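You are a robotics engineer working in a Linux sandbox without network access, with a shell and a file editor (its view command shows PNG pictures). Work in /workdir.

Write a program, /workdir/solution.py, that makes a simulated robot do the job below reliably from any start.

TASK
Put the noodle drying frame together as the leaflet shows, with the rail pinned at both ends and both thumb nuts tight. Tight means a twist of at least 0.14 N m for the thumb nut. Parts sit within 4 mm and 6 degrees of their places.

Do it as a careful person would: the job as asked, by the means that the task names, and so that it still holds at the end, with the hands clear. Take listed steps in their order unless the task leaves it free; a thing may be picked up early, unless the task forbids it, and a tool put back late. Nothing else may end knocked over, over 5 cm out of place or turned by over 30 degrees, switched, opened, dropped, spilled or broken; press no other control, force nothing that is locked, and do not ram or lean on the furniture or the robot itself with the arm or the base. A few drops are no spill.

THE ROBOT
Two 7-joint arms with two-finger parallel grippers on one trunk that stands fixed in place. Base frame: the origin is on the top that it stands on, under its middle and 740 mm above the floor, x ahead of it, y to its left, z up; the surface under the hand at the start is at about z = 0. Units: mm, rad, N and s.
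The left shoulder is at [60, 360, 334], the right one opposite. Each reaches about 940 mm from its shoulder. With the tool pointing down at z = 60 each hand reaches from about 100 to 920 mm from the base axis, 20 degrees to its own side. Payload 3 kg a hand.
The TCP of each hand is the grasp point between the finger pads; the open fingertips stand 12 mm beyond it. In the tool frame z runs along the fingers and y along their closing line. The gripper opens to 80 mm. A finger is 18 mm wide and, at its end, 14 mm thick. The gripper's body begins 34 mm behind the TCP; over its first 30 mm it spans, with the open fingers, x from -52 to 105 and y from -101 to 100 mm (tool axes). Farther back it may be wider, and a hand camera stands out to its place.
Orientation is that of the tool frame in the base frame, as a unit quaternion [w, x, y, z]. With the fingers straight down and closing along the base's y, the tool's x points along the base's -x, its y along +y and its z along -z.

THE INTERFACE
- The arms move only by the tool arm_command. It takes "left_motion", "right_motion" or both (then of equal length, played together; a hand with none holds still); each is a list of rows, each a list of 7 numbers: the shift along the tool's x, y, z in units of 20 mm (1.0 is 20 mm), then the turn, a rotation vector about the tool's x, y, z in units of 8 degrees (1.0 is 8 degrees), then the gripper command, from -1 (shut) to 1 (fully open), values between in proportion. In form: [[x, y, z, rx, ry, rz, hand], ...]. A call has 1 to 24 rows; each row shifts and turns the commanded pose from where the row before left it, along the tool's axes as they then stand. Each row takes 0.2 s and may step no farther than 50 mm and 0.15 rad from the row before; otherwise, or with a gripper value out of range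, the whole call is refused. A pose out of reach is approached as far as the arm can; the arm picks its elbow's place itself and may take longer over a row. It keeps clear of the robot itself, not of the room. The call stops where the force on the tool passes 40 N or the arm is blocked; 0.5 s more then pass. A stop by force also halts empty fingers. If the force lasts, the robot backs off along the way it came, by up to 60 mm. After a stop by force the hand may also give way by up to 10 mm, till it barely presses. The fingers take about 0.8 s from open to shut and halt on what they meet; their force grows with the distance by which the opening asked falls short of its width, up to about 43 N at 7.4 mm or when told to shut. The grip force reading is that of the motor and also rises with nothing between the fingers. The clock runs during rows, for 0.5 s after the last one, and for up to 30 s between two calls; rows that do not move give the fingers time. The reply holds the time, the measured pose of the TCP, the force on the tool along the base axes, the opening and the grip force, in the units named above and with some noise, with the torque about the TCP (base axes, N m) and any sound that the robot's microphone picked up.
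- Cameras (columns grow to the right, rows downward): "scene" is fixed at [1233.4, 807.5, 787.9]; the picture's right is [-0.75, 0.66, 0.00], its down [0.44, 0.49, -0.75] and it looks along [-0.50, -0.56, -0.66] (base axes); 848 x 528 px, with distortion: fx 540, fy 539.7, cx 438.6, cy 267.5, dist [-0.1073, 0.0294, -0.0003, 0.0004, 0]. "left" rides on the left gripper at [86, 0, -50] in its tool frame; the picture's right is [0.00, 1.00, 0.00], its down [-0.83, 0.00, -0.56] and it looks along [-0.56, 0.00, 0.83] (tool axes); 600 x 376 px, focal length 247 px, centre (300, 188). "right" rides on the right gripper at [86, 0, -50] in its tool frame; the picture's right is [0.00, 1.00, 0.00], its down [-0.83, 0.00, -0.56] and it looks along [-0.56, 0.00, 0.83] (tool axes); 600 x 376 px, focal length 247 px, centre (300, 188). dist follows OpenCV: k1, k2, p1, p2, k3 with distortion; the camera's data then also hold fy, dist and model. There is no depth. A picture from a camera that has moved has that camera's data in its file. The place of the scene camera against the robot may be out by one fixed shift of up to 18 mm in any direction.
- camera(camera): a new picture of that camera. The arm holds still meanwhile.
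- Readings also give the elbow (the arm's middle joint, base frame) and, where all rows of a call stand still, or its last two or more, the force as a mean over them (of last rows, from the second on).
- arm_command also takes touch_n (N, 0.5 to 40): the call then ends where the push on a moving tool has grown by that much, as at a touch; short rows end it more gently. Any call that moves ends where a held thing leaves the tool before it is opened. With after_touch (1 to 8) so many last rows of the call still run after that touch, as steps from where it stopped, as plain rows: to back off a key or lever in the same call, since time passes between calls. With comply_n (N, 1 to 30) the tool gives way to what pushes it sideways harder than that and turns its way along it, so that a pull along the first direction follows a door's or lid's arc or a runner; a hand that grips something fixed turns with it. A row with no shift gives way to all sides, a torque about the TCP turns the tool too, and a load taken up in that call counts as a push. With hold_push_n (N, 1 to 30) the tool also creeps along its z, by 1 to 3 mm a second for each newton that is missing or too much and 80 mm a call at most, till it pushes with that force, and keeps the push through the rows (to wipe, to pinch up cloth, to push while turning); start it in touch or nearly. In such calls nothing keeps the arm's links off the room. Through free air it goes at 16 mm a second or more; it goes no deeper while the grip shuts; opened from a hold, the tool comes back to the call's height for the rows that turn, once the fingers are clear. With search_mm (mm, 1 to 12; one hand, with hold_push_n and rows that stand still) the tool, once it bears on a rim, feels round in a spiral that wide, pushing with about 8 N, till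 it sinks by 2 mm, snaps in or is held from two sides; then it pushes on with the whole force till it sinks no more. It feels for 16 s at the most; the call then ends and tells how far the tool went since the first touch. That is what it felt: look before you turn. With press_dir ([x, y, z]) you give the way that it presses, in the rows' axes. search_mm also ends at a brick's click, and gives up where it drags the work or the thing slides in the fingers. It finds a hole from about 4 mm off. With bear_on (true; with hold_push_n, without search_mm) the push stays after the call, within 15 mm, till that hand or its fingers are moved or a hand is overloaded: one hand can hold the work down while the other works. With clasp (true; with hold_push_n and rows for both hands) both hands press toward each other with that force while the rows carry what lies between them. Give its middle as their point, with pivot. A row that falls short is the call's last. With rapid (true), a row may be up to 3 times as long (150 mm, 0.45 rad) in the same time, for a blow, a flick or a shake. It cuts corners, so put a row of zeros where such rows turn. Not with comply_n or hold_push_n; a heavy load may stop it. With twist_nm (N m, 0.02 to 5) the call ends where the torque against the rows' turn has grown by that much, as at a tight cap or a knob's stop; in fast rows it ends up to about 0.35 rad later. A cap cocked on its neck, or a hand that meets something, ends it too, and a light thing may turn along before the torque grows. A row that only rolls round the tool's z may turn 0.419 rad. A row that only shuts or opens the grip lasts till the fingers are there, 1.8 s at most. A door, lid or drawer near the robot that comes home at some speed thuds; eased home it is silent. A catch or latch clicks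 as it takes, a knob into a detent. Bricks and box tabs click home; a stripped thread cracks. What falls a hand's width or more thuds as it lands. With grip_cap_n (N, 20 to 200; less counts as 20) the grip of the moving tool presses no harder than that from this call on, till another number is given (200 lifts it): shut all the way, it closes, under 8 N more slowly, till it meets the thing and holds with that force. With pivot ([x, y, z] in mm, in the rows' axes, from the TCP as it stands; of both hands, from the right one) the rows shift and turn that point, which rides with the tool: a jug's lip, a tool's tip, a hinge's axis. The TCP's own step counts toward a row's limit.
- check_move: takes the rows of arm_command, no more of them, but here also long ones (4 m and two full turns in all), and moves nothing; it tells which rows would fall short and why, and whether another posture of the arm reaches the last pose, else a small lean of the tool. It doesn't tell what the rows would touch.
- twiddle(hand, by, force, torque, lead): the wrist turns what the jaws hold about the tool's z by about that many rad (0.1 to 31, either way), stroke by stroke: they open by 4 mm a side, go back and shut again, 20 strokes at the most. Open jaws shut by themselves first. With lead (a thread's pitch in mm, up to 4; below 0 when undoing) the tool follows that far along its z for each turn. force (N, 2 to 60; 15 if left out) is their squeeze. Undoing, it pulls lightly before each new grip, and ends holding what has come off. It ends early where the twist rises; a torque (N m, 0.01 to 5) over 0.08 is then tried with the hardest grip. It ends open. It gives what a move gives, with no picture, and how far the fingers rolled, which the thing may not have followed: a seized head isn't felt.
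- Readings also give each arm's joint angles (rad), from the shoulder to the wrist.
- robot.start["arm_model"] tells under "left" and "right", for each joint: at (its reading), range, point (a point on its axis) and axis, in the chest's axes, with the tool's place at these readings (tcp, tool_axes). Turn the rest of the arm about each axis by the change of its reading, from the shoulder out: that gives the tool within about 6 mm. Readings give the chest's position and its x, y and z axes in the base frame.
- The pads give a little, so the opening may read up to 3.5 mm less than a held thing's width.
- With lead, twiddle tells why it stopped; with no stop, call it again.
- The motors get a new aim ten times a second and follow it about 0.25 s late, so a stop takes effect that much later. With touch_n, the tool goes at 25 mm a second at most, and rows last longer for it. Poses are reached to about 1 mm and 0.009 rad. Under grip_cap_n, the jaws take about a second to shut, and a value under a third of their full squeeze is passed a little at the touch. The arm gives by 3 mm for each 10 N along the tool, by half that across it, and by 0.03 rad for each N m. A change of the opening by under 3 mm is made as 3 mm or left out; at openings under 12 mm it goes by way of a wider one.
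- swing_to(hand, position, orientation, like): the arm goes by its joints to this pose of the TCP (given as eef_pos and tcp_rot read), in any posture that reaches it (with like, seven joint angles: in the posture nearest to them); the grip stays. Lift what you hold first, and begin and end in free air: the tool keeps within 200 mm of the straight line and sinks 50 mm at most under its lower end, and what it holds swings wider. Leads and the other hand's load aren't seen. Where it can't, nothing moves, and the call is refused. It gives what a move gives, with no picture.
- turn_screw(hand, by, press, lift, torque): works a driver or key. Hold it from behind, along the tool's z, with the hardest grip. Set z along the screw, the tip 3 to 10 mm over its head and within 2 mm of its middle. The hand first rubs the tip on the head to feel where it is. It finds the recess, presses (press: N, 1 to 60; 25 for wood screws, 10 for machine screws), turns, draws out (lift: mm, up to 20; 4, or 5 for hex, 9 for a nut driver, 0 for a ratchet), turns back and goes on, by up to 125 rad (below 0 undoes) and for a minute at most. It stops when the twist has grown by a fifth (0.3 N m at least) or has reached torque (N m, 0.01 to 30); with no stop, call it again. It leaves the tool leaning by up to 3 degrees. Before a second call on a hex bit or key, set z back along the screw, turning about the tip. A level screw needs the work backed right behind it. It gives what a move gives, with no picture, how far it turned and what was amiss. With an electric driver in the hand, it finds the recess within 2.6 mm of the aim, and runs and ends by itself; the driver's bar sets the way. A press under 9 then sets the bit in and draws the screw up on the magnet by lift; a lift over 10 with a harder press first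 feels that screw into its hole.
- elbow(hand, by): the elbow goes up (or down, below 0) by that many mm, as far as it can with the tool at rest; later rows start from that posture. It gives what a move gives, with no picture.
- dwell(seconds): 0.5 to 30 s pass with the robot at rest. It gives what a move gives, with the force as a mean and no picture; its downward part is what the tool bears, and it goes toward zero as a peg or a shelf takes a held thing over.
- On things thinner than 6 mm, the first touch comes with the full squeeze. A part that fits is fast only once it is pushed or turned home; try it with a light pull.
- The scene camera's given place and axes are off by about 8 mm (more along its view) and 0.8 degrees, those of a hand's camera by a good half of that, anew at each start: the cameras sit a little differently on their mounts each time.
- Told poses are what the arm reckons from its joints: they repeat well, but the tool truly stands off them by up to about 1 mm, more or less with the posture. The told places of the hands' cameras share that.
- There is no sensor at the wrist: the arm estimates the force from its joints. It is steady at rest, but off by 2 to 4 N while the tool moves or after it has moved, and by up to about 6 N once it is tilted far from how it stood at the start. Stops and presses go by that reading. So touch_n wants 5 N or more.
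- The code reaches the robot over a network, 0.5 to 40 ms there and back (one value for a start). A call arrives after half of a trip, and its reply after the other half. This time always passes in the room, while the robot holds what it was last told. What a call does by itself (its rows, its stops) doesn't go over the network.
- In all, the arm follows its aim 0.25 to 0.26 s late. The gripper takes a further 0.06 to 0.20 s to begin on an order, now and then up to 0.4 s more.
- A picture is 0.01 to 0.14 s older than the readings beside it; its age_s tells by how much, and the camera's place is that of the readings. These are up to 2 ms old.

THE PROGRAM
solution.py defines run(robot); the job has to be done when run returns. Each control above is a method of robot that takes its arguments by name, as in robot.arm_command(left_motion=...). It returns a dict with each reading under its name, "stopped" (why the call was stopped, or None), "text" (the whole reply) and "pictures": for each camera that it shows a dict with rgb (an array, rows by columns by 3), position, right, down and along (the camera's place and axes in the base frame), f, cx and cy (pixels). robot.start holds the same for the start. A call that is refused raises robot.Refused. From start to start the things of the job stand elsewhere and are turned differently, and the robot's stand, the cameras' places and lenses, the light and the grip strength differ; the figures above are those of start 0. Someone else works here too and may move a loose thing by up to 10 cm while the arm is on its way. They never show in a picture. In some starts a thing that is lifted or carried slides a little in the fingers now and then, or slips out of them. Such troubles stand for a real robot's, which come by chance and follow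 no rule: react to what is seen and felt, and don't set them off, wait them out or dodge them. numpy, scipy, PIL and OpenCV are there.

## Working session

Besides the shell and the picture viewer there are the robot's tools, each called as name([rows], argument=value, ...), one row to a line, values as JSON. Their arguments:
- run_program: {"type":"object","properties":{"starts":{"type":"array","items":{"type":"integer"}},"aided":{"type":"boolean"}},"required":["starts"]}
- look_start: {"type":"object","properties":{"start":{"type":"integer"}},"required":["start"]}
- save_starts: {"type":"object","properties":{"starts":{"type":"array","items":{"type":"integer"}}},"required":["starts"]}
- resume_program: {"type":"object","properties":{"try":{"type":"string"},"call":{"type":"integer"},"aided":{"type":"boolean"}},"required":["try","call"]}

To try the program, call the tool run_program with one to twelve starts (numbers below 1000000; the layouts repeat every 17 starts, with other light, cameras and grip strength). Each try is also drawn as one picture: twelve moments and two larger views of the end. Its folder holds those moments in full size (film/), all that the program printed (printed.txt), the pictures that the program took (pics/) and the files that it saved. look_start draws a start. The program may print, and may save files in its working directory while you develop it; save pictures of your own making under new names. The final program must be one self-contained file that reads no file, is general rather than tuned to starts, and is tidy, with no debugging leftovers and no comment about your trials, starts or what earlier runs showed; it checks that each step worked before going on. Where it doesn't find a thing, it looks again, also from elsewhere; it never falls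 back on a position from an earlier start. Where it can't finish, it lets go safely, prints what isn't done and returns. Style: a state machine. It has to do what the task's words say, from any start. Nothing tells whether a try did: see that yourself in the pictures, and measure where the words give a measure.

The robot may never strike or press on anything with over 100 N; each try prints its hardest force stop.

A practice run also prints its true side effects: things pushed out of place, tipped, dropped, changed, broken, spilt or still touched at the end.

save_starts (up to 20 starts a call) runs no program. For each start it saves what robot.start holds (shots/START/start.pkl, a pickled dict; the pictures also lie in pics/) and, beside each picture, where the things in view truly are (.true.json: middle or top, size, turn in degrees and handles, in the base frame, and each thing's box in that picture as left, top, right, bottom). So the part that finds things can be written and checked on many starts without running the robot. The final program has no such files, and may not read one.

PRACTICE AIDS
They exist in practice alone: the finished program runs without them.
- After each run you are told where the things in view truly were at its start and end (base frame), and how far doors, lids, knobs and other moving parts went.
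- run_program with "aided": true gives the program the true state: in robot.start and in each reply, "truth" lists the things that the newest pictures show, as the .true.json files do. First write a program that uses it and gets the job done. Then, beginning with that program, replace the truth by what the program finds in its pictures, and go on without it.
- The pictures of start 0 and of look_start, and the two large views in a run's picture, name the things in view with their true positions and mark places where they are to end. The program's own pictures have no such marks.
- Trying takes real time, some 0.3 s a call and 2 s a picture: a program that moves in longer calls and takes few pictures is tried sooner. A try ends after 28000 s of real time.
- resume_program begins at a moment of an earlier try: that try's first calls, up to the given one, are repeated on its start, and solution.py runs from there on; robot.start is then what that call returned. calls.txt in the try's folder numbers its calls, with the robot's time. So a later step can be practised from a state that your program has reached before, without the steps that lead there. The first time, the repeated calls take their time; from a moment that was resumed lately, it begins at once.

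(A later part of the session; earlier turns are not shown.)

```bash
cd /workdir && cat src/i_joining.py
```

```text
# ----------------------------------------------------------------------------
# Putting parts into the frame
# ----------------------------------------------------------------------------

# Leeway of the plank on the table and of each part in its place; only views of the whole frame move a rod along
PLAY = {
    "plank": (1.5, 1.5, 0.7, 0.05, 0.05, 0.4),
    "upright": (0.4, 0.4, 0.4, 1, 1, 1),
    "rail": (1.5, 0.8, 0.5, 1, 0.3, 0.3),
    "pin": (0.5, 0.5, 0.5, 1, 1, 0.1),
    "arm": (0.4, 0.4, 0.4, 1, 1, 1.2),
    "nut": (0.3, 0.3, 1, 0.5, 0.5, 0.1),
    "rod": (0.01, 1.5, 1, 0.1, 0.4, 0.5),
}

# How far the parts that have more leeway than a fit takes up may have shifted between two looks
SLACK = {"plank": (24, 24, 0, 0, 0, 6), "upright": (0, 0, 0, 1.5, 2, 0), "rail": (5, 0, 0, 0, 0, 0)}

# Heights over the seat at which the part is looked at (hover), starts to go in (depth) and
# stops (end); peek: how far it is held aside at first to show its place; corner: the corner
# that goes in first, leaning by lean degrees, dip deep and aside by lead, before it is slid
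# home and set straight
ENTRIES = {
    "upright": handling(hover=41, depth=TENON, end=0, peek=5, corner=(8, 15, -TENON), lean=11, dip=1.7, lead=-1.3),
    "arm": handling(hover=50, depth=20, end=0, peek=45, corner=(8.5, 10.5, 0), lean=11, dip=1.8, lead=1.3),
    "pin": handling(hover=42, depth=30, end=0, peek=20, corner=None),
    "nut": handling(hover=27, depth=15, end=6, peek=0, corner=None),
    "rod": handling(hover=34, depth=10, end=0, peek=0, corner=None),
}
PIVOTING = (0.7, 0.3, 0.7, 0.25, 1.5, 0.25)                     # leeway of the rail or a pin in the fingers
NUDGES = ((0, 0), (0, 0), (0, -1), (0, 1), (1, 0), (-1, 0))     # aims of one try after another
PITCH = 1.0              # of the studs' thread
TIGHT = 0.22             # N m, the twist that the nuts are tightened with
ASTRAY = 2.7             # how far from its place a part is set right
AWKWARD = 3.5            # cost of a plan that is worth avoiding
RAIL_SHORT = 22.0        # how far short of its place the rail's first stroke ends


class Slot:
    """A place in the frame: on which other place's part it sits, and where."""

    def __init__(self, kind, host, offset):
        self.kind, self.host, self.offset, self.part = kind, host, offset, None
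        self.settled = False        # the part needs no more sliding or turning
        self.corrections = 0

    def seat(self):
        return self.host.part.world() @ self.offset

    def goal(self):
        """Where the part is to be taken: a pin takes the rail along to the middle."""
        return self.seat() @ shift(-self.host.error()[0] if self.kind == "pin" else 0, 0, 0)

    def fill(self, part, offset=pose()):
        self.part = part
        part.attach(self.host.part, self.offset @ offset)

    def error(self):
        """How far the part stands from its place; a rod's height, which pictures overstate, counts by half."""
        return (inverse(self.offset) @ self.part.local)[:3, 3] * (1, 1, 0.5 if self.kind == "rod" else 1)


def frame_slots(plank):
    """The places in the leaflet's order."""
    base = SimpleNamespace(part=plank)
    uprights = [Slot("upright", base, shift(side * POST_X, 0, PLANK_TOP)) for side in both(1)]
    rail = Slot("rail", base, shift(0, 0, PLANK_TOP + WINDOW))
    height = PLANK_TOP + SHOULDER + NOTCH_FLOOR + ROD_RADIUS
    return (uprights + [rail] + [Slot("pin", rail, shift(side * PIN_X, 0, 8)) for side in both(1)]
            + [Slot("arm", host, shift(0, 0, SHOULDER)) for host in uprights]
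            + [Slot("nut", host, shift(0, 0, SHOULDER + ARM_TOP)) for host in uprights]
            + [Slot("rod", base, shift(0, y, height)) for y in NOTCHES])


def with_riders(place, part):
    return [part] + [other for other in place.parts if other.rides_on(part)]


def measure_frame(place, views, hand=None, wider=None):
    """Fits the frame as far as it is built, and what the hand holds, to the views."""
    plank, frame = place.plank, with_riders(place, place.plank)
    for part in frame:
        if part.kind in ("rail", "rod"):
            part.anchor = part.anchor @ shift((inverse(part.anchor) @ part.local)[0, 3], 0, 0)
    free = {part: PLAY[part.kind] for part in frame}
    if hand and hand.load:
        free[hand.load] = IN_HAND
    free.update(wider or {})
    parts = list(free)
    free.update(onlookers(views, hand))
    plank.local = levelled(plank.local)

    def poses():
        return {node: (node.local, node.anchor) for node in free}

    def restore(saved):
        for node in free:
            node.local, node.anchor = saved[node]

    before = poses()
    result = fit(views, parts, free, place.parts)
    for part in (part for part in frame if part.kind in SLACK):
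        group, fitted, enough = with_riders(place, part), poses(), 0.95 if part.kind == "rail" else 0.82
        if result.under(enough, part) or result.under(enough, *group):
            search(views, part, place.parts, SLACK[part.kind])
            if np.allclose(part.local, fitted[part][0]):
                continue
            if part.kind == "rail":
                part.anchor = part.local
            second = fit(views, parts, free, place.parts)
            if second.amount(*parts) > result.amount(*parts) + 1 + 0.04 * result.expected(*group):
                print('SHIFTED',part.kind,six(fitted[part][0]),six(part.local),round(result.amount(*parts)),round(second.amount(*parts)),file=LOG)
                result = second
            else:
                restore(fitted)
    if result.under(0.5, *frame):
        print('LOST FRAME',shares(result),file=LOG)
        restore(before)
        raise Trouble("the frame is not where it was")
    return result


def entry_paths(kind):
    """The ways in, as poses of the part relative to its seat: from where it is looked
    at, over the rim, and on till it sits."""
    e, paths = ENTRIES[kind], []
    for sx, sy in itertools.product(both(1), both(1)) if e.corner else ((1, 1), (-1, 1)):
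        start = [shift(-sx * e.peek, 0, e.hover), shift(0, 0, e.hover)]
        if not e.corner:
            paths.append(start + [shift(0, 0, e.depth + rise) for rise in (3, -4, -7)] + [shift(0, 0, e.end)])
            continue

        def leaning(share, aside, height):
            lean = pose(spin(np.radians(e.lean * share) * np.array([-sy, sx, 0])))
            return shift(sx * aside, sy * aside, e.depth + height) @ about(np.multiply(e.corner, (sx, sy, 1)), lean)

        home = -np.sign(e.lead)
        paths.append(start + [leaning(1, e.lead, 4), leaning(1, e.lead, -e.dip), leaning(1, home * 1.3, -e.dip),
                              leaning(0.5, home * 1.3, -e.dip - 1), leaning(0, home * 1.2, -e.dip - 3),
                              leaning(0, home, -e.dip - 7), shift(sx * home * 0.7, sy * home * 0.7, 0)])
    return paths


def paths_to(slot):
    if slot.kind == "rail":
        stroke = np.linspace(-RAIL_END - POST_X - 45, -RAIL_SHORT, 8)
        return [[slot.seat() @ S @ shift(x, 0, 0) for x in stroke] for S in END_FOR_END]
    return [[slot.goal() @ T for T in path] for path in entry_paths(slot.kind)]


def foresee(place, kind):
    """The workplace as it will be when a kind of part is due, and that kind's slots."""
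    future, slots = copy.copy(place), frame_slots(place.plank)
    earlier = list(itertools.takewhile(lambda slot: slot.kind != kind, slots))
    for slot in earlier:
        slot.fill(Part(slot.kind, pose()))
    future.parts = [p for p in place.parts if all(p.kind != s.kind for s in earlier)] + [s.part for s in earlier]
    return future, [slot for slot in slots if slot.kind == kind]


def pairings(place, slots):
    """Shares loose parts out among slots: (part, slot, plan), without a plan where it is out of reach."""
    parts = place.loose(slots[0].kind)
    plans = [[plan_pick(place, part, paths_to(slot)) for slot in slots] for part in parts]
    costs = np.reshape([[plan.cost if plan else 30.0 for plan in row] for row in plans], (len(parts), len(slots)))
    return [(parts[i], slots[j], plans[i][j]) for i, j in zip(*linear_sum_assignment(costs))]


def plan_clearing(place, parts):
    """A way to move aside another part that lies close to these."""
    wanted = Boxes.joined([part.shape.hull.moved(part.local) for part in parts])
    gaps = {part: part.shape.hull.moved(part.local).gaps(wanted, 60).min()
            for part in place.loose() if part not in parts and part.kind != "block"}
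    return plan_move(place, sorted((part for part in gaps if gaps[part] < 60), key=gaps.get))


def plan_fetching(place):
    """A way to move out, before the frame is in the way, a part that would be hard to reach."""
    for kind in ("nut", "pin", "arm", "rail"):
        future, slots = foresee(place, kind)
        for part, slot, direct in pairings(future, slots):
            cost = direct.cost if direct else np.inf
            hemmed_in = kind == "nut" and part.shape.hull.moved(part.local).gaps(place.site(), 130).min() < 130
            if part in place.moved or (cost < AWKWARD and not hemmed_in):
                continue
            print('FETCH',kind,cost,hemmed_in,file=LOG)
            plan = plan_relay(place, part, paths_to(slot), future, max(cost - 1, AWKWARD - 1))
            if not plan and not direct and not any(pick_options(future, part, HANDLING[kind].moving)):
                plan = plan_move(place, [part]) or plan_clearing(place, [part])
            if plan:
                return plan
    return None


def plan_step(place, slots):
    """The way to fill one of the slots, the harder of two first, else to make that possible."""
    kind = slots[0].kind
    for first in range(0, len(slots), 2):
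        ready = [(plan, slot) for _, slot, plan in pairings(place, slots[first:first + 2]) if plan]
        if ready:
            return (min if len(slots) > 2 else max)(ready, key=lambda pair: pair[0].cost)
    for slot, part in itertools.product(slots[:2], place.loose(kind)):
        plan = plan_relay(place, part, paths_to(slot))
        if plan:
            return plan, None
    plan = plan_move(place, place.loose(kind)) or plan_clearing(place, place.loose(kind))
    if not plan:
        place.felt = Boxes()
        raise Trouble(f"no {kind} can be taken to its place")
    return plan, None


def lower_into(place, hand, slot):
    """Brings the held part to its slot and sets it in from above. The other hand watches
    a pin, whose head hides its tip from the hand's own camera, and any second try."""
    part, entry = hand.load, ENTRIES[slot.kind]
    path = entry_paths(slot.kind)[bring(place, hand, paths_to(slot))]
    planned, foot = part.local, part.shape.edges[:, 2].min()

    def tools(poses, aside=pose()):
        return [slot.goal() @ T @ aside @ inverse(part.local) for T in poses]

    def height():
        return (inverse(slot.seat()) @ hand.pose @ part.local)[2, 3]

    for attempt, nudge in enumerate(NUDGES):
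        if (attempt or slot.kind == "pin") and place.other(hand).parked:
            spots = np.array([carry(slot.goal() @ T, foot * Z) for T in (path[0], path[2])])
            place.watch(hand, spots, tools(path) + [tools(path)[-1] @ shift(0, 0, -RETREAT)])
        views = place.close_views()
        if not check_grip(place, hand, views) or apart(planned, part.local)[1] > 12:
            raise Trouble(f"the {part.kind} does not sit in the fingers as it should")
        result = measure_frame(place, views, hand, {part: PIVOTING} if slot.kind == "pin" else None)
        if result.under(0.4, *with_riders(place, slot.host.part)):
            raise Trouble(f"the place of the {part.kind} is not where it should be")
        off_centre = (inverse(slot.goal()) @ slot.seat())[0, 3]
        aside = shift(*nudge, 0) @ about(10 * Z, pose(spin(-off_centre / (SHANK + 10) * Y)))
        print('  aim inhand',six(part.local),'host',six(slot.host.part.local),file=LOG)
        if hand.glide(*tools(path[1:3], aside), step=10, rest=1):
            hand.glide(tools(path)[0], step=10)
            raise Trouble(f"the {part.kind} does not get to its place")
        print('  over',(inverse(slot.seat()) @ hand.pose @ part.local)[:3,3].round(1),hand.force,file=LOG)
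        stopped = hand.glide(*tools(path[3:-2], aside), *tools(path[-2:-1]), step=1.6, touch_n=12)
        print('entered',slot.kind,bool(stopped),(inverse(slot.seat()) @ hand.pose @ part.local)[:3,3].round(1),hand.force,file=LOG)
        if not stopped and height() < path[-2][2, 3] + 1.5:
            hand.glide(shift(0, 0, -0.8) @ tools(path)[-1], step=4, touch_n=10)
            print('home',(inverse(slot.seat()) @ hand.pose @ part.local)[:3,3].round(1),hand.force,file=LOG)
            if height() < entry.end + 2.5:
                return
        hand.glide(shift(0, 0, entry.hover - height()) @ hand.aim, tools(path)[0], step=8)
        hand.aim = hand.pose        # a stop under load leaves the commanded pose unknown
    raise Trouble(f"the {slot.kind} does not go in")


def leave_in(place, hand, slot, part, height=0.0):
    """Lets go of a part that is in its slot, so high over the seat, and checks that it sits there."""
    if slot.kind == "pin":
        slot.host.fill(slot.host.part)
    slot.fill(part, shift(0, 0, height))
    slot.settled = slot.kind != "nut"
    let_go(hand, 5 if slot.kind == "rod" else 10)
    hand.open()
    views = place.close_views() + [place.picture("scene")]
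    result = measure_frame(place, views, hand, {part: np.add(PLAY[part.kind], (0, 0, 2, 0, 0, 0))})
    print('seated',part.kind,six(inverse(slot.offset)@part.local),'host',six(slot.host.part.local),file=LOG)
    if result.under(0.5, part) or length(slot.error() - height * Z) > 4.5:
        raise Trouble(f"the {part.kind} does not sit in its place")


def reach_for(place, slot):
    """Takes a hand to over a part that is in the frame, from where it can take it to its goal."""
    part, plans = slot.part, []
    for plan in pick_options(place, part, HANDLING[slot.kind].seated):
        end = slot.goal() @ plan.grip
        route = [part.world() @ plan.grip, end, end @ shift(0, 0, -RETREAT)]
        plan.cost += best_route(plan.hand.arm, [route], plan.opening, place.obstacles([part]), plan.joints)[0]
        plans += [plan] if np.isfinite(plan.cost) else []
    if not plans:
        raise NoRoom(f"no hand can get at the {slot.kind} in the frame")
    plan = min(plans, key=lambda plan: plan.cost)
    approach(place, plan)
    if measure_frame(place, [place.picture(plan.hand.name), place.picture("scene")], plan.hand).under(0.5, part):
        raise Trouble(f"the {slot.kind} is not where it was")
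    print('REACH',slot.kind,plan.hand.name,round(plan.cost,2),slot.error(),six(plan.grip),file=LOG)
    return plan


def set_right(place, slot):
    """Takes hold of a part that is in the frame, and slides it to its place."""
    plan = reach_for(place, slot)
    take_hold(place, plan)
    plan.hand.glide(slot.goal() @ inverse(slot.part.world()) @ plan.hand.aim, step=4, touch_n=20, rest=1)
    leave_in(place, plan.hand, slot, slot.part)


def tighten(place, slot):
    """Turns a nut that is on its stud down till the twist has twice risen to what is asked."""
    plan, nut, stops = reach_for(place, slot), slot.part, 0
    hand = plan.hand
    descend(place, plan)
    for _ in range(10):
        reply = hand.call("twiddle", hand=hand.name, by=4 * np.pi, lead=PITCH, torque=TIGHT)
        hand.aim, hand.opening = hand.pose, hand.gap
        if hand.gap < plan.width - 5:
            raise Trouble("the fingers have lost the nut")
        rolled = reply.get("fingers rolled", 0.0)
        slot.fill(nut, shift(0, 0, max(0, slot.error()[2] - PITCH * rolled / (2 * np.pi))))
        measure_frame(place, [place.picture(hand.name)], hand)
        print('  screwed',rolled,slot.error(),[t[1] for t in truths(place.robot,'nut')],file=LOG)
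        stops = stops + 1 if "twist" in (reply["stopped"] or "") and (not stops or rolled < 1) else 0
        if stops >= 2 and slot.error()[2] < 1.5:
            slot.settled = True
            hand.glide(shift(0, 0, RETREAT) @ hand.aim, step=12)
            return
        upright = aligned(hand.aim[:3, 2], -Z) @ hand.aim
        hand.glide(pose(upright[:3, :3], (nut.world() @ plan.grip)[:3, 3]), step=3, rest=1)
    raise Trouble("the nut does not get tight")


def thread_rail(place, hand, slot):
    """Slides the held rail through both windows while the other hand watches."""
    part, watcher = hand.load, place.other(hand)
    way = END_FOR_END[bring(place, hand, paths_to(slot))]

    def watch_from_far_end():
        line = slot.seat() @ way
        place.unseen = part.shape.hull.moved(line)
        place.aim_camera(watcher, line[:3, 3], [slanted(heading(-line[:3, 0]) + aside, slant)
                                                for aside in (-55, -35, 35, 55) for slant in (75, 60)], 300)
        place.unseen = Boxes()

    def watch_from_side(face):
        line = slot.seat() @ way
        place.watch(hand, carry(line, [(face - 6, 0, z) for z in both(10)]),
                    [shift(x * line[:3, 0]) @ hand.aim for x in (0, 25, 50)])

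    def rail_at(x=None):
        """The point of the rail's axis that is so far along its place, else its tip."""
        rail = inverse(slot.seat() @ way) @ hand.pose @ part.local
        return carry(rail, (RAIL_END if x is None else x - rail[0, 3]) * X)

    def look():
        views = place.close_views() + [place.picture("scene")]
        check_grip(place, hand, views)
        measure_frame(place, views, hand, {part: PIVOTING})
        part.anchor = part.local
        print('  look tip',rail_at(),'w1',rail_at(-POST_X)[1:],'inhand',six(part.local),'plank',six(place.plank.local),file=LOG)

    def move_tip(*tip):
        """Once the rail is well through the first window, it is steered about that."""
        bearing = np.r_[-POST_X, np.clip(rail_at(-POST_X)[1:], -2, 2)]
        rail = shift(tip) @ aligned(X, tip - bearing if tip[0] > 0 else X) @ shift(-RAIL_END, 0, 0)
        return hand.glide(slot.seat() @ way @ rail @ inverse(part.local), step=8, rest=1)

    def slides_to(*tip):
        """Moves the tip on; tells whether the frame stayed where it was."""
        before = place.plank.local
        stopped = move_tip(*tip)
        look()
        return not stopped and length((place.plank.local - before)[:2, 3]) < 2.5

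    def lined_up(face, goal):
        """Brings the tip up to a window till it arrives at the goal; tells where it was aimed for that."""
        aim = goal
        for _ in range(4):
            slides_to(face - 20, *aim)
            slides_to(face - 6, *aim)
            miss = rail_at()[1:] - goal
            if length(miss) < 0.9:
                break
            aim = aim - 0.7 * miss
        return aim

    def passes(face):
        for attempt, nudge in enumerate(NUDGES):
            if attempt == 1:
                move_tip(face - 20, 0, 0)
                watch_from_side(face)
            if slides_to(face + 11, *lined_up(face, 1.5 * np.array(nudge))):
                if attempt and face < 0:
                    watch_from_far_end()
                return True
        return False

    watch_from_far_end()
    try:
        look()
        if not (passes(-POST_X - 8) and all(slides_to(x, 0, 0) or slides_to(x + 5, 0, 0) for x in (-70, -20, 35))
                and passes(POST_X - 8)):
            raise Trouble("the rail does not go through the windows")
    except Trouble:
        move_tip(-POST_X - 45, 0, 0)
        raise
    move_tip(RAIL_END - RAIL_SHORT, 0, 0)
    slot.fill(part, way @ shift(-RAIL_SHORT, 0, 0) @ way)
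    slot.settled = False
    let_go(hand, 14)


# ----------------------------------------------------------------------------
# Checking the frame
# ----------------------------------------------------------------------------

def look_at_frame(place):
    """Pictures of the frame from over both of its ends and from the scene camera."""
    frame, views = place.plank.local, []
    for side in both(1):
        outward = side * frame[:3, 0]
        directions = [slanted(heading(-outward) + aside, slant) for aside in (-40, 0, 40) for slant in (25, 40)]
        for hand in sorted(place.hands.values(), key=lambda h: (h.parked, -h.side * outward[1])):
            with contextlib.suppress(NoRoom):
                place.park(place.other(hand))
                views.append(place.view_of(hand, carry(frame, (side * 40, 0, 170)), directions, 300))
                break
    return views + [place.picture("scene")]


def locate_frame(place, views):
    """Finds the plank, with all that is on it, also where it has been moved."""
    plank, before, frame = place.plank, place.plank.local, with_riders(place, place.plank)

    def share():
        return fit(views, frame, {plank: FLAT}, place.parts).share(*frame)

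    trials = [(share(), plank.local)]
    if trials[0][0] < 0.7:
        others = [part for part in place.parts if part not in frame]
        seen = [T for view in views for _, T in guesses(view, plank.shape, pose(), around(before, 150), others, 2)]
        for T in [before] + seen:
            plank.local = T if T[:3, 0] @ before[:3, 0] > 0 else T @ turn(Z, 180)
            search(views, plank, place.parts, (30, 30, 0, 0, 0, 5))
            trials.append((share(), plank.local))
        print('LOCATE',six(before),[(round(t[0],2),six(t[1])[[0,1,5]].tolist()) for t in trials],file=LOG)
    score, plank.local = max(trials, key=lambda trial: trial[0])
    if score < 0.5:
        plank.local = before
        raise Trouble("the plank is not in view")


def inspect_frame(place, slots):
    """Measures the frame afresh. Empties the slots that have lost their parts, and fills
    those in which a missing part turns out to be."""
    height = max(corners(p.shape.hull.moved(p.world()))[..., 2].max() for p in with_riders(place, place.plank))
    room = Boxes.spanning((both(210), both(160), (0, height))).moved(place.plank.local)
    place.unseen = Boxes.joined([slab(50), room])
    views = look_at_frame(place)
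    place.unseen = Boxes()
    locate_frame(place, views)
    for slot in slots:
        if slot.part and slot.kind in ("rod", "rail"):
            search(views, slot.part, place.parts, (45, 0, 0, 0, 0, 0))
    result = measure_frame(place, views, wider={p: (2, *PLAY["rod"][1:]) for p in place.built() if p.kind == "rod"})
    place.check_loose(views)
    for slot in reversed(slots):
        if slot.part and len(with_riders(place, slot.part)) == 1:
            colour, shown = colour_fit(views, slot.part, place.parts)
            print('  inspect',slot.kind,six(inverse(slot.offset)@slot.part.local),round(result.share(slot.part),2),round(result.amount(slot.part)),np.round([colour,shown],2),file=LOG)
            if shown > 0.3 and (colour < 0.25 or result.under(0.25 / colour, slot.part)):
                place.forget(slot.part)
                slot.part = None
    for slot in slots:
        if not slot.part and slot.host.part and place.missing(slot.kind):
            part = Part(slot.kind, slot.offset, slot.host.part)
            along, up = 45 * (slot.kind in ("rod", "rail")), 7 * (slot.kind == "nut")
            search(views, part, place.parts, (along, 0, up, 0, 0, 0))
            if merit(views, part, place.parts, PLAY[slot.kind]) > 0.75:
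                print('FOUND IN SLOT',slot.kind,file=LOG)
                slot.fill(part, inverse(slot.offset) @ part.local)
                slot.settled = slot.kind != "nut"
                place.parts.append(part)
```

```bash
cd /workdir && cat sm.sh ll.sh && ./sm.sh "035*" 170 30
```

```text
#!/bin/bash
# sm.sh glob : short summary of runs
for d in /workdir/runs/$1; do echo "== $(basename $d) $(grep -c . $d/calls.txt) calls, last ck $(grep CHECKPOINT $d/log.txt | tail -1 | cut -d' ' -f2-)"; grep -e JUDGE $d/log.txt; grep -A12 Traceback $d/printed.txt | tail -4; grep -n -e TROUBLE -e SLID -e LOOSE -e GONE -e SHIFTED -e ASTRAY -e SEEK -e "FOUND IN" -e LOCATE -e "LOST FRAME" -e "FRAME MOVED" -e REFUSED -e leant -e "STOP the arm" -e "entered [a-z]* True" -e sound -e thud $d/log.txt | sed -E 's/(left|right) joints allow a turn[^]]*\]( \| )?//; s, +, ,g' | cut -c1-${2:-170} | head -${3:-14}; done
#!/bin/bash
# ll.sh run from to [width]
d=$(ls -d /workdir/runs/*$1 | tail -1)
sed -n "$2,$3p" $d/log.txt | grep -v -e " camera " | sed -E 's/(left|right) joints allow a turn[^]]*\]( \| )?//' | sed -E "s,np.float64,,g; s, +, ,g; s,\[ ,[,g; s,\. ,.0 ,g; s/\{'rows': ([0-9]+)\}/r\1/; s/\{'dq': [0-9.]+\}//; s/, / /g; s/'//g" | grep -v '^ *$' | cut -c1-${4:-200}
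== 035_start63 684 calls, last ck 15 call 666 cpu 107.0
JUDGE upright 1.3 1.6 | rail 1.1 | pin 1.4 2.3 | arm 1.2 1.5 | nut 1.2 1.5 | rod 0.2 1.9 0.5 0.7 1.1 0.2 t 1285.8
37:LOOSE pin [ 624. 410. 9. -100.84 41.77 100.84] [ 630. 416. 9. -100.84 41.77 100.84]
57:TROUBLE the pin cannot be brought to its place as it is held
85:SLID [ -11. -0.12 12.86 -147.32 0.21 -103.24] [ -12.36 -0.65 12.02 -135.01 -0.15 -118.3 ] 0.40517370700598243 0.8260184851445738
227:TROUBLE the nut does not sit in the fingers as it should
259:TROUBLE the nut does not sit in the fingers as it should
373:SHIFTED plank [572.96 166.92 0.52 -0.01 0.01 78.08] [560.97 169.23 0.68 -0.01 0.01 83.81] 402 507
374:SHIFTED upright [116. -0.01 28. 0.05 -0.01 0. ] [116. -0.01 28. 0.06 -0.01 0. ] 507 515
383:SHIFTED upright [116.02 -0. 28.05 0.54 0.37 -0.17] [116.01 -0. 28.03 0.41 0.25 -0.13] 504 509
392:SHIFTED plank [565.8 169.8 0.58 0. -0. 81.66] [568.76 168.81 0.73 0. -0. 80.24] 377 520
393:SHIFTED upright [116. 0. 28. 0.33 -0.05 -0.08] [116. -0.07 27.98 0.72 0.08 0.09] 520 564
594:TROUBLE the rod has slipped out of the fingers
613:SHIFTED rail [-1.12 0.36 97.35 0.44 0.05 0.09] [ 1.04 0.64 96.9 1.24 0.09 0.17] 1351 1376
623:FOUND IN SLOT rod
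647:SEEK 541.1856486253495 173.51995945463096 [('pin', [-134.0, -0.02, 7.97, 0.01, -0.0, -0.0], 0.93)] []
```

```bash
cd /workdir && ./ll.sh 035_start63 1 130 190
```

```text
STATE choose
PLAN pin left 5.94 [654.66 130.28 9.0 ] [-8.95 -0.0 -4.0 45.48 97.52 97.52] [624.0 410.0 9.] cpu 8.1
STATE pick
#250 t=361.1 swing r [619.7 163.1 315.9] F[-0.7 -0.7 0.2] gap 80.0  
#251 t=362.4 swing r [746.2 -154.5 361.0] F[-0.4 -2.1 -0.1] gap 80.0  
 SWING from [0.183 0.271 0.197 1.864 -1.501 0.661 -2.337] like [-0.12 0.07 0.08 2.01 -1.04 0.85 -2.36] to [691.0 -468.0 387.] got [-0.058 0.068 0.014 2.011 -1.04 0.838 -2.363]
#252 t=363.9 swing r [689.6 -470.1 387.5] F[1.4 -0.7 0.6] gap 80.0  
#253 t=366.0 swing r [511.5 -666.2 388.0] F[-1.2 1.7 -0.9] gap 80.0  
#254 t=367.4 swing r [330.6 -719.6 380.3] F[-0.6 2.3 0.2] gap 80.0  
#255 t=368.5 swing l [612.3 338.7 280.3] F[-1.3 -1.5 -0.3] gap 79.6  
#256 t=370.0 swing l [668.4 236.2 267.6] F[0.1 -2.1 0.0] gap 79.6  
#257 t=371.6 swing l [699.3 110.5 270.5] F[-0.1 -0.6 0.3] gap 79.6  
#258 t=372.9 swing l [653.6 126.4 72.5] F[-1.8 -0.1 -0.1] gap 79.6  
 = v250l
 = v251s
#261 t=374.7 arm_c l [654.2 124.9 62.5] F[-2.2 -1.3 -0.8] gap 61.6 r4 
#262 t=377.4 arm_c l [653.7 125.0 17.7] F[-0.4 -0.6 -0.1] gap 61.6 {touch_n: 15 rows: 11} 
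#263 t=378.7 arm_c l [653.8 125.0 17.7] F[-0.4 -0.6 -0.1] gap 47.2 r2 
#264 t=380.1 arm_c l [654.6 125.1 72.9] F[-0.8 -0.5 -1.0] gap 47.2 r4 
STATE relay
#265 t=381.5 swing l [668.9 272.3 179.8] F[-0.6 -1.5 -0.6] gap 47.2  
#266 t=382.7 swing l [626.7 407.5 279.6] F[-1.2 -1.6 -0.3] gap 47.2  
#267 t=383.9 swing l [627.7 407.6 63.1] F[-1.2 -1.4 -0.3] gap 47.2  
 = v252l
 grip pin 0.91 48
#269 t=387.3 arm_c l [627.6 407.5 18.8] F[-2.4 -1.3 5.1] gap 47.2 {touch_n: 7 rows: 14} 
#270 t=388.8 arm_c l [627.6 407.5 18.9] F[-0.8 -1.3 -0.4] gap 60.1 r2 
#271 t=390.3 arm_c l [647.0 428.1 45.3] F[-0.6 -1.9 0.2] gap 60.1 r5 
#272 t=391.4 arm_c l [646.9 427.7 45.0] F[-0.9 -0.7 -0.8] gap 80.0 r2 
 = v253l
 = v254s
LOOSE pin [624.0 410.0 9.0 -100.84 41.77 100.84] [630.0 416.0 9.0 -100.84 41.77 100.84]
STATE choose
PLAN pin left 1.45 [630.75 416.62 9.0 ] [-8.35 0.0 15.0 147.45 -0.0 103.24] False cpu 10.7
STATE pick
#275 t=394.3 swing l [649.2 436.2 53.9] F[-0.7 -1.6 -1.0] gap 80.0  
#276 t=395.5 swing l [645.3 439.4 72.3] F[-0.9 -0.3 -1.0] gap 80.0  
#277 t=396.8 swing l [636.0 436.4 63.7] F[-0.1 -0.1 0.6] gap 80.0  
#278 t=398.0 swing l [620.2 427.1 72.7] F[0.0 1.3 0.3] gap 80.0  
 = v255l
 = v256s
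#281 t=399.9 arm_c l [619.5 426.3 61.5] F[-0.1 0.3 0.2] gap 31.6 r4 
#282 t=402.6 arm_c l [619.8 426.2 16.9] F[0.4 0.1 0.7] gap 31.6 {touch_n: 15 rows: 11} 
#283 t=404.2 arm_c l [619.7 426.1 17.3] F[0.2 1.3 0.7] gap 16.8 r2 
#284 t=405.5 arm_c l [618.9 426.0 72.2] F[-0.5 0.5 -0.2] gap 16.8 r4 
STATE join
 = v257l
 grip pin 0.84 31
TROUBLE the pin cannot be brought to its place as it is held
STATE recover
#286 t=407.1 dwell r [330.9 -719.2 379.8] F[0.5 3.2 -1.4] gap 80.0 {seconds: 1} 
STATE inspect
#287 t=408.5 swing l [640.6 454.7 232.9] F[0.1 1.8 1.1] gap 16.8  
#288 t=409.7 swing l [618.9 425.7 374.6] F[-0.3 0.0 -0.9] gap 16.8  
 SWING from [-1.019 -0.119 0.803 2.112 0.466 0.965 -1.234] like [-0.65 0.02 0.61 1.91 0.37 1.18 -0.65] to [638.0 327.0 398.] got [-0.925 0.03 0.89 1.909 0.356 1.175 -0.642]
#289 t=411.2 swing l [637.7 326.5 397.6] F[-0.1 0.2 -0.2] gap 16.8  
#290 t=412.6 swing l [638.0 260.4 407.8] F[-1.2 0.3 0.2] gap 16.4  
#291 t=413.9 swing l [630.0 195.4 401.4] F[-0.2 -0.3 -0.5] gap 16.4  
#292 t=415.2 swing l [610.5 128.9 386.7] F[-1.1 -0.7 0.3] gap 16.4  
#293 t=416.5 swing l [579.3 61.3 374.4] F[-0.3 -0.9 0.1] gap 16.4  
 = v258l
#295 t=417.9 swing l [627.3 171.2 351.2] F[-1.8 -1.6 -0.3] gap 16.4  
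#296 t=419.1 swing l [665.5 295.6 346.5] F[-0.2 -0.9 -0.4] gap 16.4  
 = v259l
 = v260s
 fit plank 1.00/175 upright 0.93/135,0.90/124 rail 0.99/146
 inspect pin [0.01 -0.0 0.01 0.0 0.01 0.0 ] 1.0 1 [0.0 0.]
 inspect upright [-0.03 0.0 -0.03 0.22 -0.18 -0.03] 0.9 112 [0.87 0.88]
 inspect upright [0.14 -0.1 -0.03 -0.01 0.4 -0.11] 0.93 125 [0.97 0.89]
STATE choose
STATE join
 = v261l
SLID [-11.0 -0.12 12.86 -147.32 0.21 -103.24] [-12.36 -0.65 12.02 -135.01 -0.15 -118.3 ] 0.40517370700598243 0.8260184851445738
#300 t=423.1 swing l [641.0 189.0 322.2] F[-2.2 -0.1 -0.7] gap 16.4  
#301 t=424.4 swing l [620.0 92.9 324.9] F[-1.1 -0.4 -0.2] gap 16.4  
#302 t=425.6 swing l [590.6 -10.6 357.6] F[-0.7 -0.4 -0.2] gap 16.4  
#303 t=426.8 swing l [570.0 6.0 247.3] F[-2.1 0.7 1.5] gap 16.4  
#304 t=428.0 swing l [540.2 5.2 162.5] F[-1.4 0.7 1.5] gap 16.4  
 = v262l
 grip pin 0.85 35
 fit plank 0.99/43 upright 0.75/119,0.94/39 rail 0.34/11 pin 0.81/39
 aim inhand [-11.92 -0.58 12.33 134.86 6.01 114.84] host [0.36 0.0 98.04 -0.07 0.05 0.0 ]
#306 t=429.9 arm_c l [543.4 24.6 151.9] F[-1.9 2.0 -0.2] gap 16.4 r4 
 over [-0.1 0.3 32.6] [-1.9 2.0 -0.2]
#307 t=431.8 arm_c l [543.8 24.7 142.5] F[-2.0 2.3 1.7] gap 16.4 {touch_n: 12 rows: 7} 
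entered pin False [-0.0 0.0 23.2] [-2.0 2.3 1.7]
#308 t=433.5 arm_c l [544.3 23.8 118.3] F[-1.0 1.1 3.2] gap 16.4 {touch_n: 10 rows: 6} 
home [-0.8 -0.6 -1.0 ] [-1.0 1.1 3.2]
#309 t=434.6 arm_c l [544.3 23.8 118.2] F[-1.1 1.0 2.8] gap 28.5 r2 
#310 t=436.1 arm_c l [538.9 -14.6 125.0] F[-1.9 0.8 2.3] gap 28.5 r5 
#311 t=437.7 arm_c l [538.8 -14.7 124.8] F[-1.9 0.8 2.2] gap 80.0 r2 
 = v263l
 = v264s
 fit plank 0.99/206 upright 0.88/146,0.94/41 rail 0.86/87 pin 0.84/35
seated pin [-0.26 0.09 -2.4 0.15 -0.35 -0.0 ] host [-0.03 0.2 98.36 0.41 0.14 0.09]
STATE choose
CHECKPOINT 05 call 313 cpu 15.3
PLAN arm left 0.42 [700.37 714.57 0.0 ] [0.0 -0.0 15.0 -127.28 -127.28 0.0 ] False cpu 17.1
STATE pick
#314 t=441.3 swing l [584.9 -41.5 51.0] F[-1.2 0.7 0.2] gap 80.0  
#315 t=442.4 swing l [689.8 64.0 170.4] F[-1.1 0.6 -1.2] gap 80.0  
#316 t=443.7 swing l [765.4 253.4 116.9] F[-1.1 -0.3 1.1] gap 80.0  
#317 t=445.0 swing l [775.3 475.5 83.7] F[0.2 -0.1 -1.4] gap 80.0  
#318 t=446.2 swing l [700.0 715.1 70.4] F[-0.8 0.1 0.2] gap 80.0  
 = v265l
 = v266s
#321 t=448.0 arm_c l [699.9 711.9 60.4] F[-0.7 -0.7 0.8] gap 41.7 r4 
#322 t=450.7 arm_c l [699.3 712.0 15.3] F[-0.3 -0.3 1.7] gap 41.7 {touch_n: 15 rows: 11} 
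#323 t=452.2 arm_c l [699.3 712.0 15.4] F[-0.3 -0.5 1.7] gap 27.7 r2 
#324 t=453.6 arm_c l [699.4 712.0 70.6] F[-1.2 -0.8 -1.0] gap 27.7 r4 
STATE join
 = v267l
```

```bash
cd /workdir && ./ll.sh 035_start63 195 400 190
```

```text
 = v276s
 fit plank 0.99/123 upright 0.96/77,0.81/56 rail 0.98/181 arm 0.95/32,0.94/272 pin 0.91/4
seated arm [0.04 -0.05 0.82 -0.16 0.32 0.04] host [116.06 -0.08 27.86 0.2 -0.29 0.1 ]
STATE choose
CHECKPOINT 07 call 360 cpu 20.4
PLAN nut right 2.64 [824.66 0.01 -0.0 ] [-2.6 -1.5 18.99 -158.07 -42.36 -49.84] False cpu 28.0
STATE pick
#361 t=513.9 swing l [523.5 551.2 380.6] F[-1.3 0.4 0.6] gap 80.0  
#362 t=515.9 swing l [330.6 719.1 380.1] F[-0.4 0.7 0.6] gap 80.0  
#363 t=517.2 swing r [552.0 -685.2 343.8] F[-1.0 1.4 -1.1] gap 80.0  
#364 t=518.6 swing r [754.2 -507.6 257.7] F[0.0 0.9 -1.0] gap 80.0  
#365 t=520.1 swing r [846.1 -244.6 157.1] F[0.4 -0.7 0.0] gap 80.0  
#366 t=521.4 swing r [823.1 -0.9 74.8] F[0.9 0.5 0.0] gap 80.0  
 = v277r
 = v278s
#369 t=523.3 arm_c r [821.7 0.5 64.1] F[-0.3 0.7 -0.1] gap 38.6 r4 
#370 t=526.7 arm_c r [821.8 -0.5 18.5] F[-0.2 -0.2 -0.3] gap 38.6 {touch_n: 15 rows: 11} 
#371 t=528.0 arm_c r [821.0 -0.4 18.5] F[1.5 -0.3 -0.5] gap 23.8 r2 
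#372 t=529.5 arm_c r [820.9 -0.3 74.2] F[0.0 -0.7 -0.6] gap 23.8 r4 
STATE join
 = v279r
#374 t=531.6 swing r [821.7 -1.1 360.3] F[1.6 0.0 -1.2] gap 23.8  
#375 t=533.2 swing r [732.4 50.5 334.0] F[1.0 -0.1 -1.7] gap 23.8  
#376 t=534.9 swing r [639.4 65.7 332.9] F[0.0 0.5 -2.0] gap 23.8  
#377 t=536.5 swing r [547.8 56.7 359.8] F[1.5 0.1 -1.5] gap 23.8  
#378 t=537.5 swing r [547.7 57.0 266.3] F[0.7 0.2 -0.8] gap 23.8  
 = v280r
TROUBLE the nut does not sit in the fingers as it should
STATE recover
#380 t=539.0 dwell r [547.5 57.1 266.0] F[0.6 0.2 -0.9] gap 23.8 {seconds: 1} 
STATE inspect
#381 t=540.3 swing r [562.3 47.4 302.1] F[-0.5 0.7 -1.7] gap 23.8  
#382 t=541.6 swing r [572.8 58.8 364.6] F[-0.8 3.9 -1.2] gap 23.8  
#383 t=542.6 swing r [581.0 58.4 365.0] F[-1.3 4.2 -1.3] gap 23.8  
 = v281r
#385 t=544.4 swing r [580.6 83.0 324.2] F[-0.8 2.4 -1.7] gap 23.8  
#386 t=546.1 swing r [574.5 124.5 308.4] F[0.2 1.2 -1.5] gap 23.8  
#387 t=547.8 swing r [556.8 182.7 321.2] F[0.9 -1.2 0.2] gap 22.6  
#388 t=549.4 swing r [517.6 249.7 362.0] F[0.7 -1.0 -2.1] gap 22.6  
 = v282r
 = v283s
 fit plank 0.99/166 upright 0.89/46,0.90/77 rail 0.91/164 arm 0.95/236,0.98/225 pin 0.75/3,0.64/7
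 inspect arm [0.42 -0.05 0.11 -0.3 0.33 0.22] 0.98 221 [0.96 0.95]
 inspect arm [-0.1 -0.54 0.17 -0.11 -0.44 -0.1 ] 0.95 225 [0.95 0.98]
 inspect pin [0.04 -0.02 0.0 0.02 0.05 0.0 ] 0.75 3 [1.0 0.62]
 inspect pin [-0.05 -0.0 -0.04 0.01 -0.08 -0.0 ] 0.64 5 [0.95 0.7 ]
STATE choose
STATE join
 = v284r
#392 t=553.9 swing r [542.9 187.0 345.5] F[1.4 -1.0 -1.9] gap 22.6  
#393 t=555.5 swing r [552.4 121.3 345.5] F[-0.4 0.7 -0.3] gap 22.6  
#394 t=557.2 swing r [547.8 57.4 361.8] F[0.6 0.6 0.2] gap 22.6  
#395 t=558.1 swing r [547.7 58.0 266.5] F[0.1 0.3 -2.1] gap 22.6  
 = v285r
TROUBLE the nut does not sit in the fingers as it should
STATE recover
#397 t=559.7 dwell r [547.7 57.8 266.2] F[-0.1 -0.3 -1.9] gap 22.6 {seconds: 1} 
STATE inspect
#398 t=560.9 swing r [556.1 58.6 305.0] F[0.7 0.8 -2.0] gap 22.6  
#399 t=562.1 swing r [567.6 72.9 369.1] F[-1.0 1.7 -2.3] gap 22.6  
 = v286r
#401 t=564.3 swing r [652.2 -160.8 385.4] F[0.0 2.1 -0.3] gap 22.6  
 SWING from [0.103 0.34 0.274 1.457 -0.091 1.527 -0.274] like [-0.24 0.12 0.19 1.74 -0.06 1.41 -0.23] to [631.0 -407.0 395.] got [-0.136 0.108 0.07 1.747 -0.049 1.401 -0.237]
#402 t=565.6 swing r [629.7 -407.9 395.7] F[0.1 2.4 -0.6] gap 22.6  
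#403 t=567.6 swing r [511.0 -607.2 393.6] F[0.3 1.7 -1.5] gap 22.6  
#404 t=568.8 swing r [329.8 -720.1 379.7] F[0.4 1.4 -1.0] gap 22.6  
 SWING from [-0.679 -0.339 -0.223 2.299 -0.08 1.173 -0.073] like [-0.28 -0.02 -0.07 1.9 -0.07 1.44 -0.5 ] to [540.0 551.0 391.] got [-0.36 -0.017 0.007 1.906 -0.072 1.44 -0.506]
#405 t=571.0 swing l [539.3 551.8 390.4] F[-0.7 0.5 -1.3] gap 80.0  
#406 t=572.5 swing l [622.6 262.2 373.0] F[0.1 -1.0 -0.2] gap 80.0  
 = v287l
 = v288s
 fit plank 0.99/185 upright 0.93/73,0.91/58 rail 0.96/147 arm 0.96/259,0.97/227 pin 0.66/5,0.75/7
 inspect arm [-0.1 -0.52 0.14 0.02 0.27 0.28] 0.97 222 [0.95 0.97]
 inspect arm [0.06 -0.43 0.18 0.02 -0.34 -0.15] 0.96 249 [0.96 0.98]
 inspect pin [0.16 0.01 -0.02 -0.03 0.2 0.0 ] 0.66 4 [0.97 0.69]
 inspect pin [-0.05 -0.08 -0.05 0.11 -0.07 -0.0 ] 0.75 6 [0.95 0.7 ]
STATE choose
STATE put_aside
#409 t=577.1 swing l [587.2 462.4 385.2] F[-0.7 0.5 -0.3] gap 80.0  
#410 t=578.3 swing l [480.5 621.7 388.1] F[-0.6 -0.4 1.7] gap 80.0  
#411 t=579.7 swing l [330.1 720.1 379.4] F[0.1 1.4 1.1] gap 80.0  
 SWING from [-0.897 -0.33 -0.024 2.299 -0.009 1.171 -0.134] like [-0.52 0.06 0.04 2.25 0.05 1.13 0.02] to [476.0 -565.0 223.] got [-0.654 0.065 0.187 2.248 0.037 1.129 0.03]
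#412 t=581.8 swing r [477.9 -563.1 222.3] F[-1.8 2.7 -0.3] gap 22.6  
#413 t=584.1 swing r [483.1 -346.3 64.1] F[-1.1 2.5 0.5] gap 22.6  
 = v289r
#415 t=587.5 arm_c r [483.1 -346.9 19.9] F[-3.1 5.0 2.5] gap 22.6 {touch_n: 7 rows: 14} STOP the force on the tool changed by a
#416 t=588.6 arm_c r [483.1 -346.9 19.9] F[-3.1 5.0 1.9] gap 36.7 r2 
#417 t=590.9 arm_c r [505.4 -353.2 51.7] F[-1.5 4.8 0.1] gap 36.7 r5 
#418 t=592.2 arm_c r [505.5 -353.2 51.8] F[-1.5 4.8 0.0] gap 80.0 r2 
 = v290r
 = v291s
STATE choose
PLAN nut right 0.36 [480.0 -346.0 0.] [0.0 0.0 17.92 -14.38 -164.42 -1.89] False cpu 42.8
STATE pick
#421 t=600.1 swing r [479.6 -345.8 73.1] F[0.1 2.7 -0.2] gap 80.0  
 = v292r
 = v293s
#424 t=601.9 arm_c r [477.7 -345.0 62.6] F[-0.3 2.4 0.6] gap 38.2 r4 
#425 t=604.6 arm_c r [478.4 -345.8 18.4] F[-0.9 2.1 -0.8] gap 38.2 {touch_n: 15 rows: 11} 
#426 t=605.9 arm_c r [478.3 -345.8 18.4] F[-1.1 2.0 -0.5] gap 22.6 r2 
#427 t=607.4 arm_c r [478.2 -345.5 73.7] F[-0.8 1.4 -1.9] gap 22.6 r5 
STATE join
 = v294r
 grip nut 0.9 60
#429 t=609.6 swing r [564.9 -213.4 146.5] F[-0.5 1.8 -1.0] gap 22.6  
#430 t=611.1 swing r [586.8 -67.8 246.5] F[-1.4 2.1 -1.0] gap 22.6  
#431 t=612.5 swing r [549.0 54.9 360.0] F[-0.6 2.5 -2.4] gap 22.6  
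#432 t=613.5 swing r [549.2 54.8 264.2] F[-1.3 3.6 -1.2] gap 22.6  
 = v295r
 grip nut 0.94 62
 fit plank 1.00/117 upright 1.00/5,0.99/69 rail 0.93/111 arm 0.93/210,1.00/36 pin 0.94/9 nut 0.94/66
 aim inhand [-4.07 0.1 16.8 95.76 136.59 13.03] host [-115.99 -0.01 28.24 0.06 0.3 -0.1 ]
#434 t=614.9 arm_c r [550.4 55.2 256.0] F[-0.7 2.0 0.6] gap 22.6 r3 
 over [0.5 0.0 18.0 ] [-0.7 2.0 0.6]
#435 t=616.9 arm_c r [550.1 55.3 245.7] F[-1.4 2.9 0.0] gap 22.6 {touch_n: 12 rows: 7} 
entered nut False [0.6 0.3 7.7] [-1.4 2.9 0.0 ]
#436 t=617.6 arm_c r [550.7 55.2 244.7] F[0.4 2.7 0.8] gap 22.6 {touch_n: 10 rows: 1} 
home [0.6 -0.3 6.7] [0.4 2.7 0.8]
#437 t=618.7 arm_c r [550.6 54.9 243.1] F[-1.0 2.7 0.8] gap 34.7 r2 
#438 t=620.2 arm_c r [560.8 56.3 281.1] F[-1.1 3.6 -1.0] gap 34.7 r5 
#439 t=621.5 arm_c r [560.8 56.3 281.3] F[-0.9 3.7 -1.0] gap 79.6 r2 
 = v296r
 = v297s
 fit plank 0.99/160 upright 0.95/17,0.96/57 rail 0.92/158 arm 0.97/369,0.96/101 nut 0.91/32 pin 0.92/10
seated nut [-0.02 0.09 6.76 -0.06 -0.02 -0.0 ] host [-115.95 -0.04 28.13 -0.09 0.3 -0.05]
STATE choose
CHECKPOINT 08 call 441 cpu 45.0
STATE settle
#442 t=623.6 swing r [559.3 51.5 287.1] F[-0.2 3.1 -0.8] gap 79.6  
#443 t=625.0 swing r [549.2 54.7 298.3] F[0.2 2.1 -1.0] gap 79.6  
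 = v298r
 = v299s
 fit plank 0.99/172 upright 0.93/40,0.93/80 rail 0.94/87 arm 0.97/300,0.96/151 nut 0.97/50 pin 0.85/13
REACH nut right 0.36 [-0.12 -0.01 6.79] [-0.04 -0.02 16.0 -0.0 179.72 0.23]
#446 t=626.8 arm_c r [548.9 54.2 288.6] F[-1.8 0.8 -1.3] gap 38.6 r4 
#447 t=629.5 arm_c r [548.8 54.5 243.2] F[0.5 2.5 -0.5] gap 38.6 {touch_n: 15 rows: 11} 
#448 t=680.5 twidd r [547.1 55.2 242.5] F[-0.8 0.7 -0.6] gap 38.6 {by: 12.57 lead: 1.0 torque: 0.22} 
 fingers rolled: 12.566 | strokes: 6
 = v300r
 fit plank 1.00/91 upright 0.89/35,1.00/31 rail 0.81/21 arm 0.93/361 nut 0.88/90 pin 0.87/14
 screwed 12.566 [-0.13 -0.09 4.63] [[550.0 54.0 232.0] [518.0 661.0 8.0]]
#450 t=681.7 arm_c r [550.2 53.0 241.3] F[-1.7 1.8 -1.3] gap 38.6 r2 
#451 t=732.7 twidd r [548.0 52.8 239.2] F[-1.1 0.8 -0.4] gap 38.6 {by: 12.57 lead: 1.0 torque: 0.22} 
 fingers rolled: 12.566 | strokes: 6
 = v301r
 fit plank 1.00/89 upright 0.82/36,1.00/28 rail 0.75/21 arm 0.96/353 nut 0.86/89 pin 0.81/13
 screwed 12.566 [-0.12 -0.11 2.6 ] [[550.0 54.0 230.0] [518.0 661.0 8.0]]
#453 t=733.8 arm_c r [549.3 54.4 239.0] F[0.4 1.4 0.4] gap 38.6 r2 
#454 t=784.5 twidd r [549.4 53.5 236.6] F[-0.9 2.2 -1.2] gap 39.0 {by: 12.57 lead: 1.0 torque: 0.22} 
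 fingers rolled: 12.566 | strokes: 6
 = v302r
SHIFTED plank [572.96 166.92 0.52 -0.01 0.01 78.08] [560.97 169.23 0.68 -0.01 0.01 83.81] 402 507
SHIFTED upright [116.0 -0.01 28.0 0.05 -0.01 0.0 ] [116.0 -0.01 28.0 0.06 -0.01 0.0 ] 507 515
 fit plank 0.31/86 upright 0.91/37,0.01/32 rail 0.61/29 arm 0.96/358 nut 0.91/87 pin 0.91/14
 screwed 12.566 [-0.13 0.03 0.64] [[550.0 54.0 228.0] [518.0 661.0 8.0]]
#456 t=786.0 arm_c r [549.2 53.2 237.7] F[-1.4 0.9 -1.3] gap 39.0 r2 
#457 t=798.5 twidd r [549.1 53.5 237.5] F[0.1 1.2 -2.3] gap 35.9 {by: 12.57 lead: 1.0 torque: 0.22} STOP the twist at the wrist rose to the
 fingers rolled: 0.314 | strokes: 2
 near right [0.389 0.391 0.346 1.812 -0.157 0.965 -0.237] [60.0 16.0 5.0 60.0 60.0 60.0 60.0 60.0 60.0 60.]
 = v303r
SHIFTED upright [116.02 -0.0 28.05 0.54 0.37 -0.17] [116.01 -0.0 28.03 0.41 0.25 -0.13] 504 509
 fit plank 0.40/84 upright 0.95/39,0.00/10 rail 0.73/26 arm 0.94/334,0.50/9 nut 0.90/92 pin 0.96/14
 screwed 0.314 [-0.1 0.03 0.54] [[550.0 54.0 228.0] [518.0 661.0 8.0]]
#459 t=799.9 arm_c r [549.1 53.5 237.5] F[0.1 1.1 -2.3] gap 35.9 r2 
#460 t=811.2 twidd r [549.0 53.6 237.3] F[-0.3 0.9 0.0] gap 35.9 {by: 12.57 lead: 1.0 torque: 0.22} STOP the twist at the wrist rose to the
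 fingers rolled: 0.035 | strokes: 2
 near right [0.407 0.389 0.326 1.813 -0.148 0.963 -0.11] [60.0 14.0 3.0 60.0 60.0 60.0 60.0 60.0 60.0 60.]
 = v304r
SHIFTED plank [565.8 169.8 0.58 0.0 -0.0 81.66] [568.76 168.81 0.73 0.0 -0.0 80.24] 377 520
SHIFTED upright [116.0 0.0 28.0 0.33 -0.05 -0.08] [116.0 -0.07 27.98 0.72 0.08 0.09] 520 564
 fit plank 0.97/87 upright 0.97/47 rail 0.79/29 arm 0.92/328,0.70/19 nut 0.92/86 pin 0.84/16
 screwed 0.035 [-0.2 -0.1 0.51] [[550.0 54.0 228.0] [518.0 661.0 8.0]]
#462 t=813.4 arm_c r [548.9 53.4 277.5] F[-0.6 0.4 -1.0] gap 35.9 r4 
STATE choose
PLAN nut left 0.05 [516.0 662.0 0.] [0.0 0.0 16.0 31.26 177.27 0.0 ] False cpu 49.7
STATE pick
#463 t=817.0 swing r [631.0 -183.2 311.0] F[0.3 0.9 -0.2] gap 35.9  
```

```bash
cd /workdir && ls runs/035_start63 | grep -v '^v[0-9]' ; ls runs/035_start63/pics | head; ls runs/035_start63/pics | wc -l; ls runs/035_start63/film; cat sv.py; sed -n 195,215p runs/035_start63/calls.txt | cut -c1-200; df -h /workdir | tail -1
```

```text
calls.txt
ck_05.pkl
ck_06.pkl
ck_07.pkl
ck_08.pkl
ck_09.pkl
ck_10.pkl
ck_11.pkl
ck_12.pkl
ck_13.pkl
ck_14.pkl
ck_15.pkl
film
film.png
log.txt
pics
printed.txt
solution.py
281_scene.json
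281_scene.png
292_left.json
292_left.png
293_scene.json
293_scene.png
301_left.json
301_left.png
306_left.json
306_left.png
226
00_0s.png
01_99s.png
02_186s.png
03_353s.png
04_504s.png
05_625s.png
06_827s.png
07_1014s.png
08_1139s.png
09_1237s.png
10_1264s.png
11_1286s.png
"""sv.py run cols width names... : overlay of the saved state on saved views (name! = no overlay)"""
from dev import *
d=sorted(glob.glob('/workdir/runs/*'+sys.argv[1]) or glob.glob('/workdir/runs/*'+sys.argv[1]+'*'))[-1] if sys.argv[1]!='-' else sorted(glob.glob('/workdir/runs/*'))[-1]
ims=[]
for n in sys.argv[4:]:
    crop=None
    if ':' in n: n,c=n.split(':'); crop=[int(x) for x in c.split(',')]
    f=glob.glob(f'{d}/v{int(n.rstrip("!")):03d}?.pkl')[0]; v,P=withstate(f)
    im=draw(v,[] if n.endswith('!') else [p for p in P if p.kind!='leaflet'],4 if crop else 2,crop); im=fitin(im,int(sys.argv[3])); cv2.putText(im,v.name,(3,14),0,.5,(255,255,0),1); ims.append(im)
save(ims,cols=int(sys.argv[2])); print('ok',d)
195 282.5 s swing_to
196 284.2 s swing_to
197 284.2 s camera
198 284.2 s camera
199 286.0 s arm_command
200 288.8 s arm_command
201 290.1 s arm_command
202 291.4 s arm_command
203 291.4 s camera
204 293.3 s swing_to
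205 294.8 s dwell
206 297.2 s arm_command
207 299.1 s swing_to
208 300.3 s swing_to
209 301.7 s swing_to
210 303.4 s arm_command
211 303.4 s camera
212 304.7 s swing_to
213 306.1 s swing_to
214 306.1 s camera
215 306.1 s camera
/dev/vda        252G   20G   62G  24% /
```

```bash
cd /workdir && cat runs/035_start63/pics/301_left.json | head -c 1500; echo; ls runs/035_start63/pics | grep -v -e png -e '[0-9]_\(left\|right\|scene\).json' | head; python3 sv.py 035_start63 2 700 301 302 303 304 && echo fine
```

```text
{"position": [609.1, 389.3, 159.8], "right": [-0.7075, 0.7067, -0.0003], "down": [0.6942, 0.6949, -0.1873], "along": [-0.1321, -0.1328, -0.9823], "f": 246.6, "cx": 300.0, "cy": 188.0, "age_s": 0.027}
ok /workdir/runs/035_start63
fine
```

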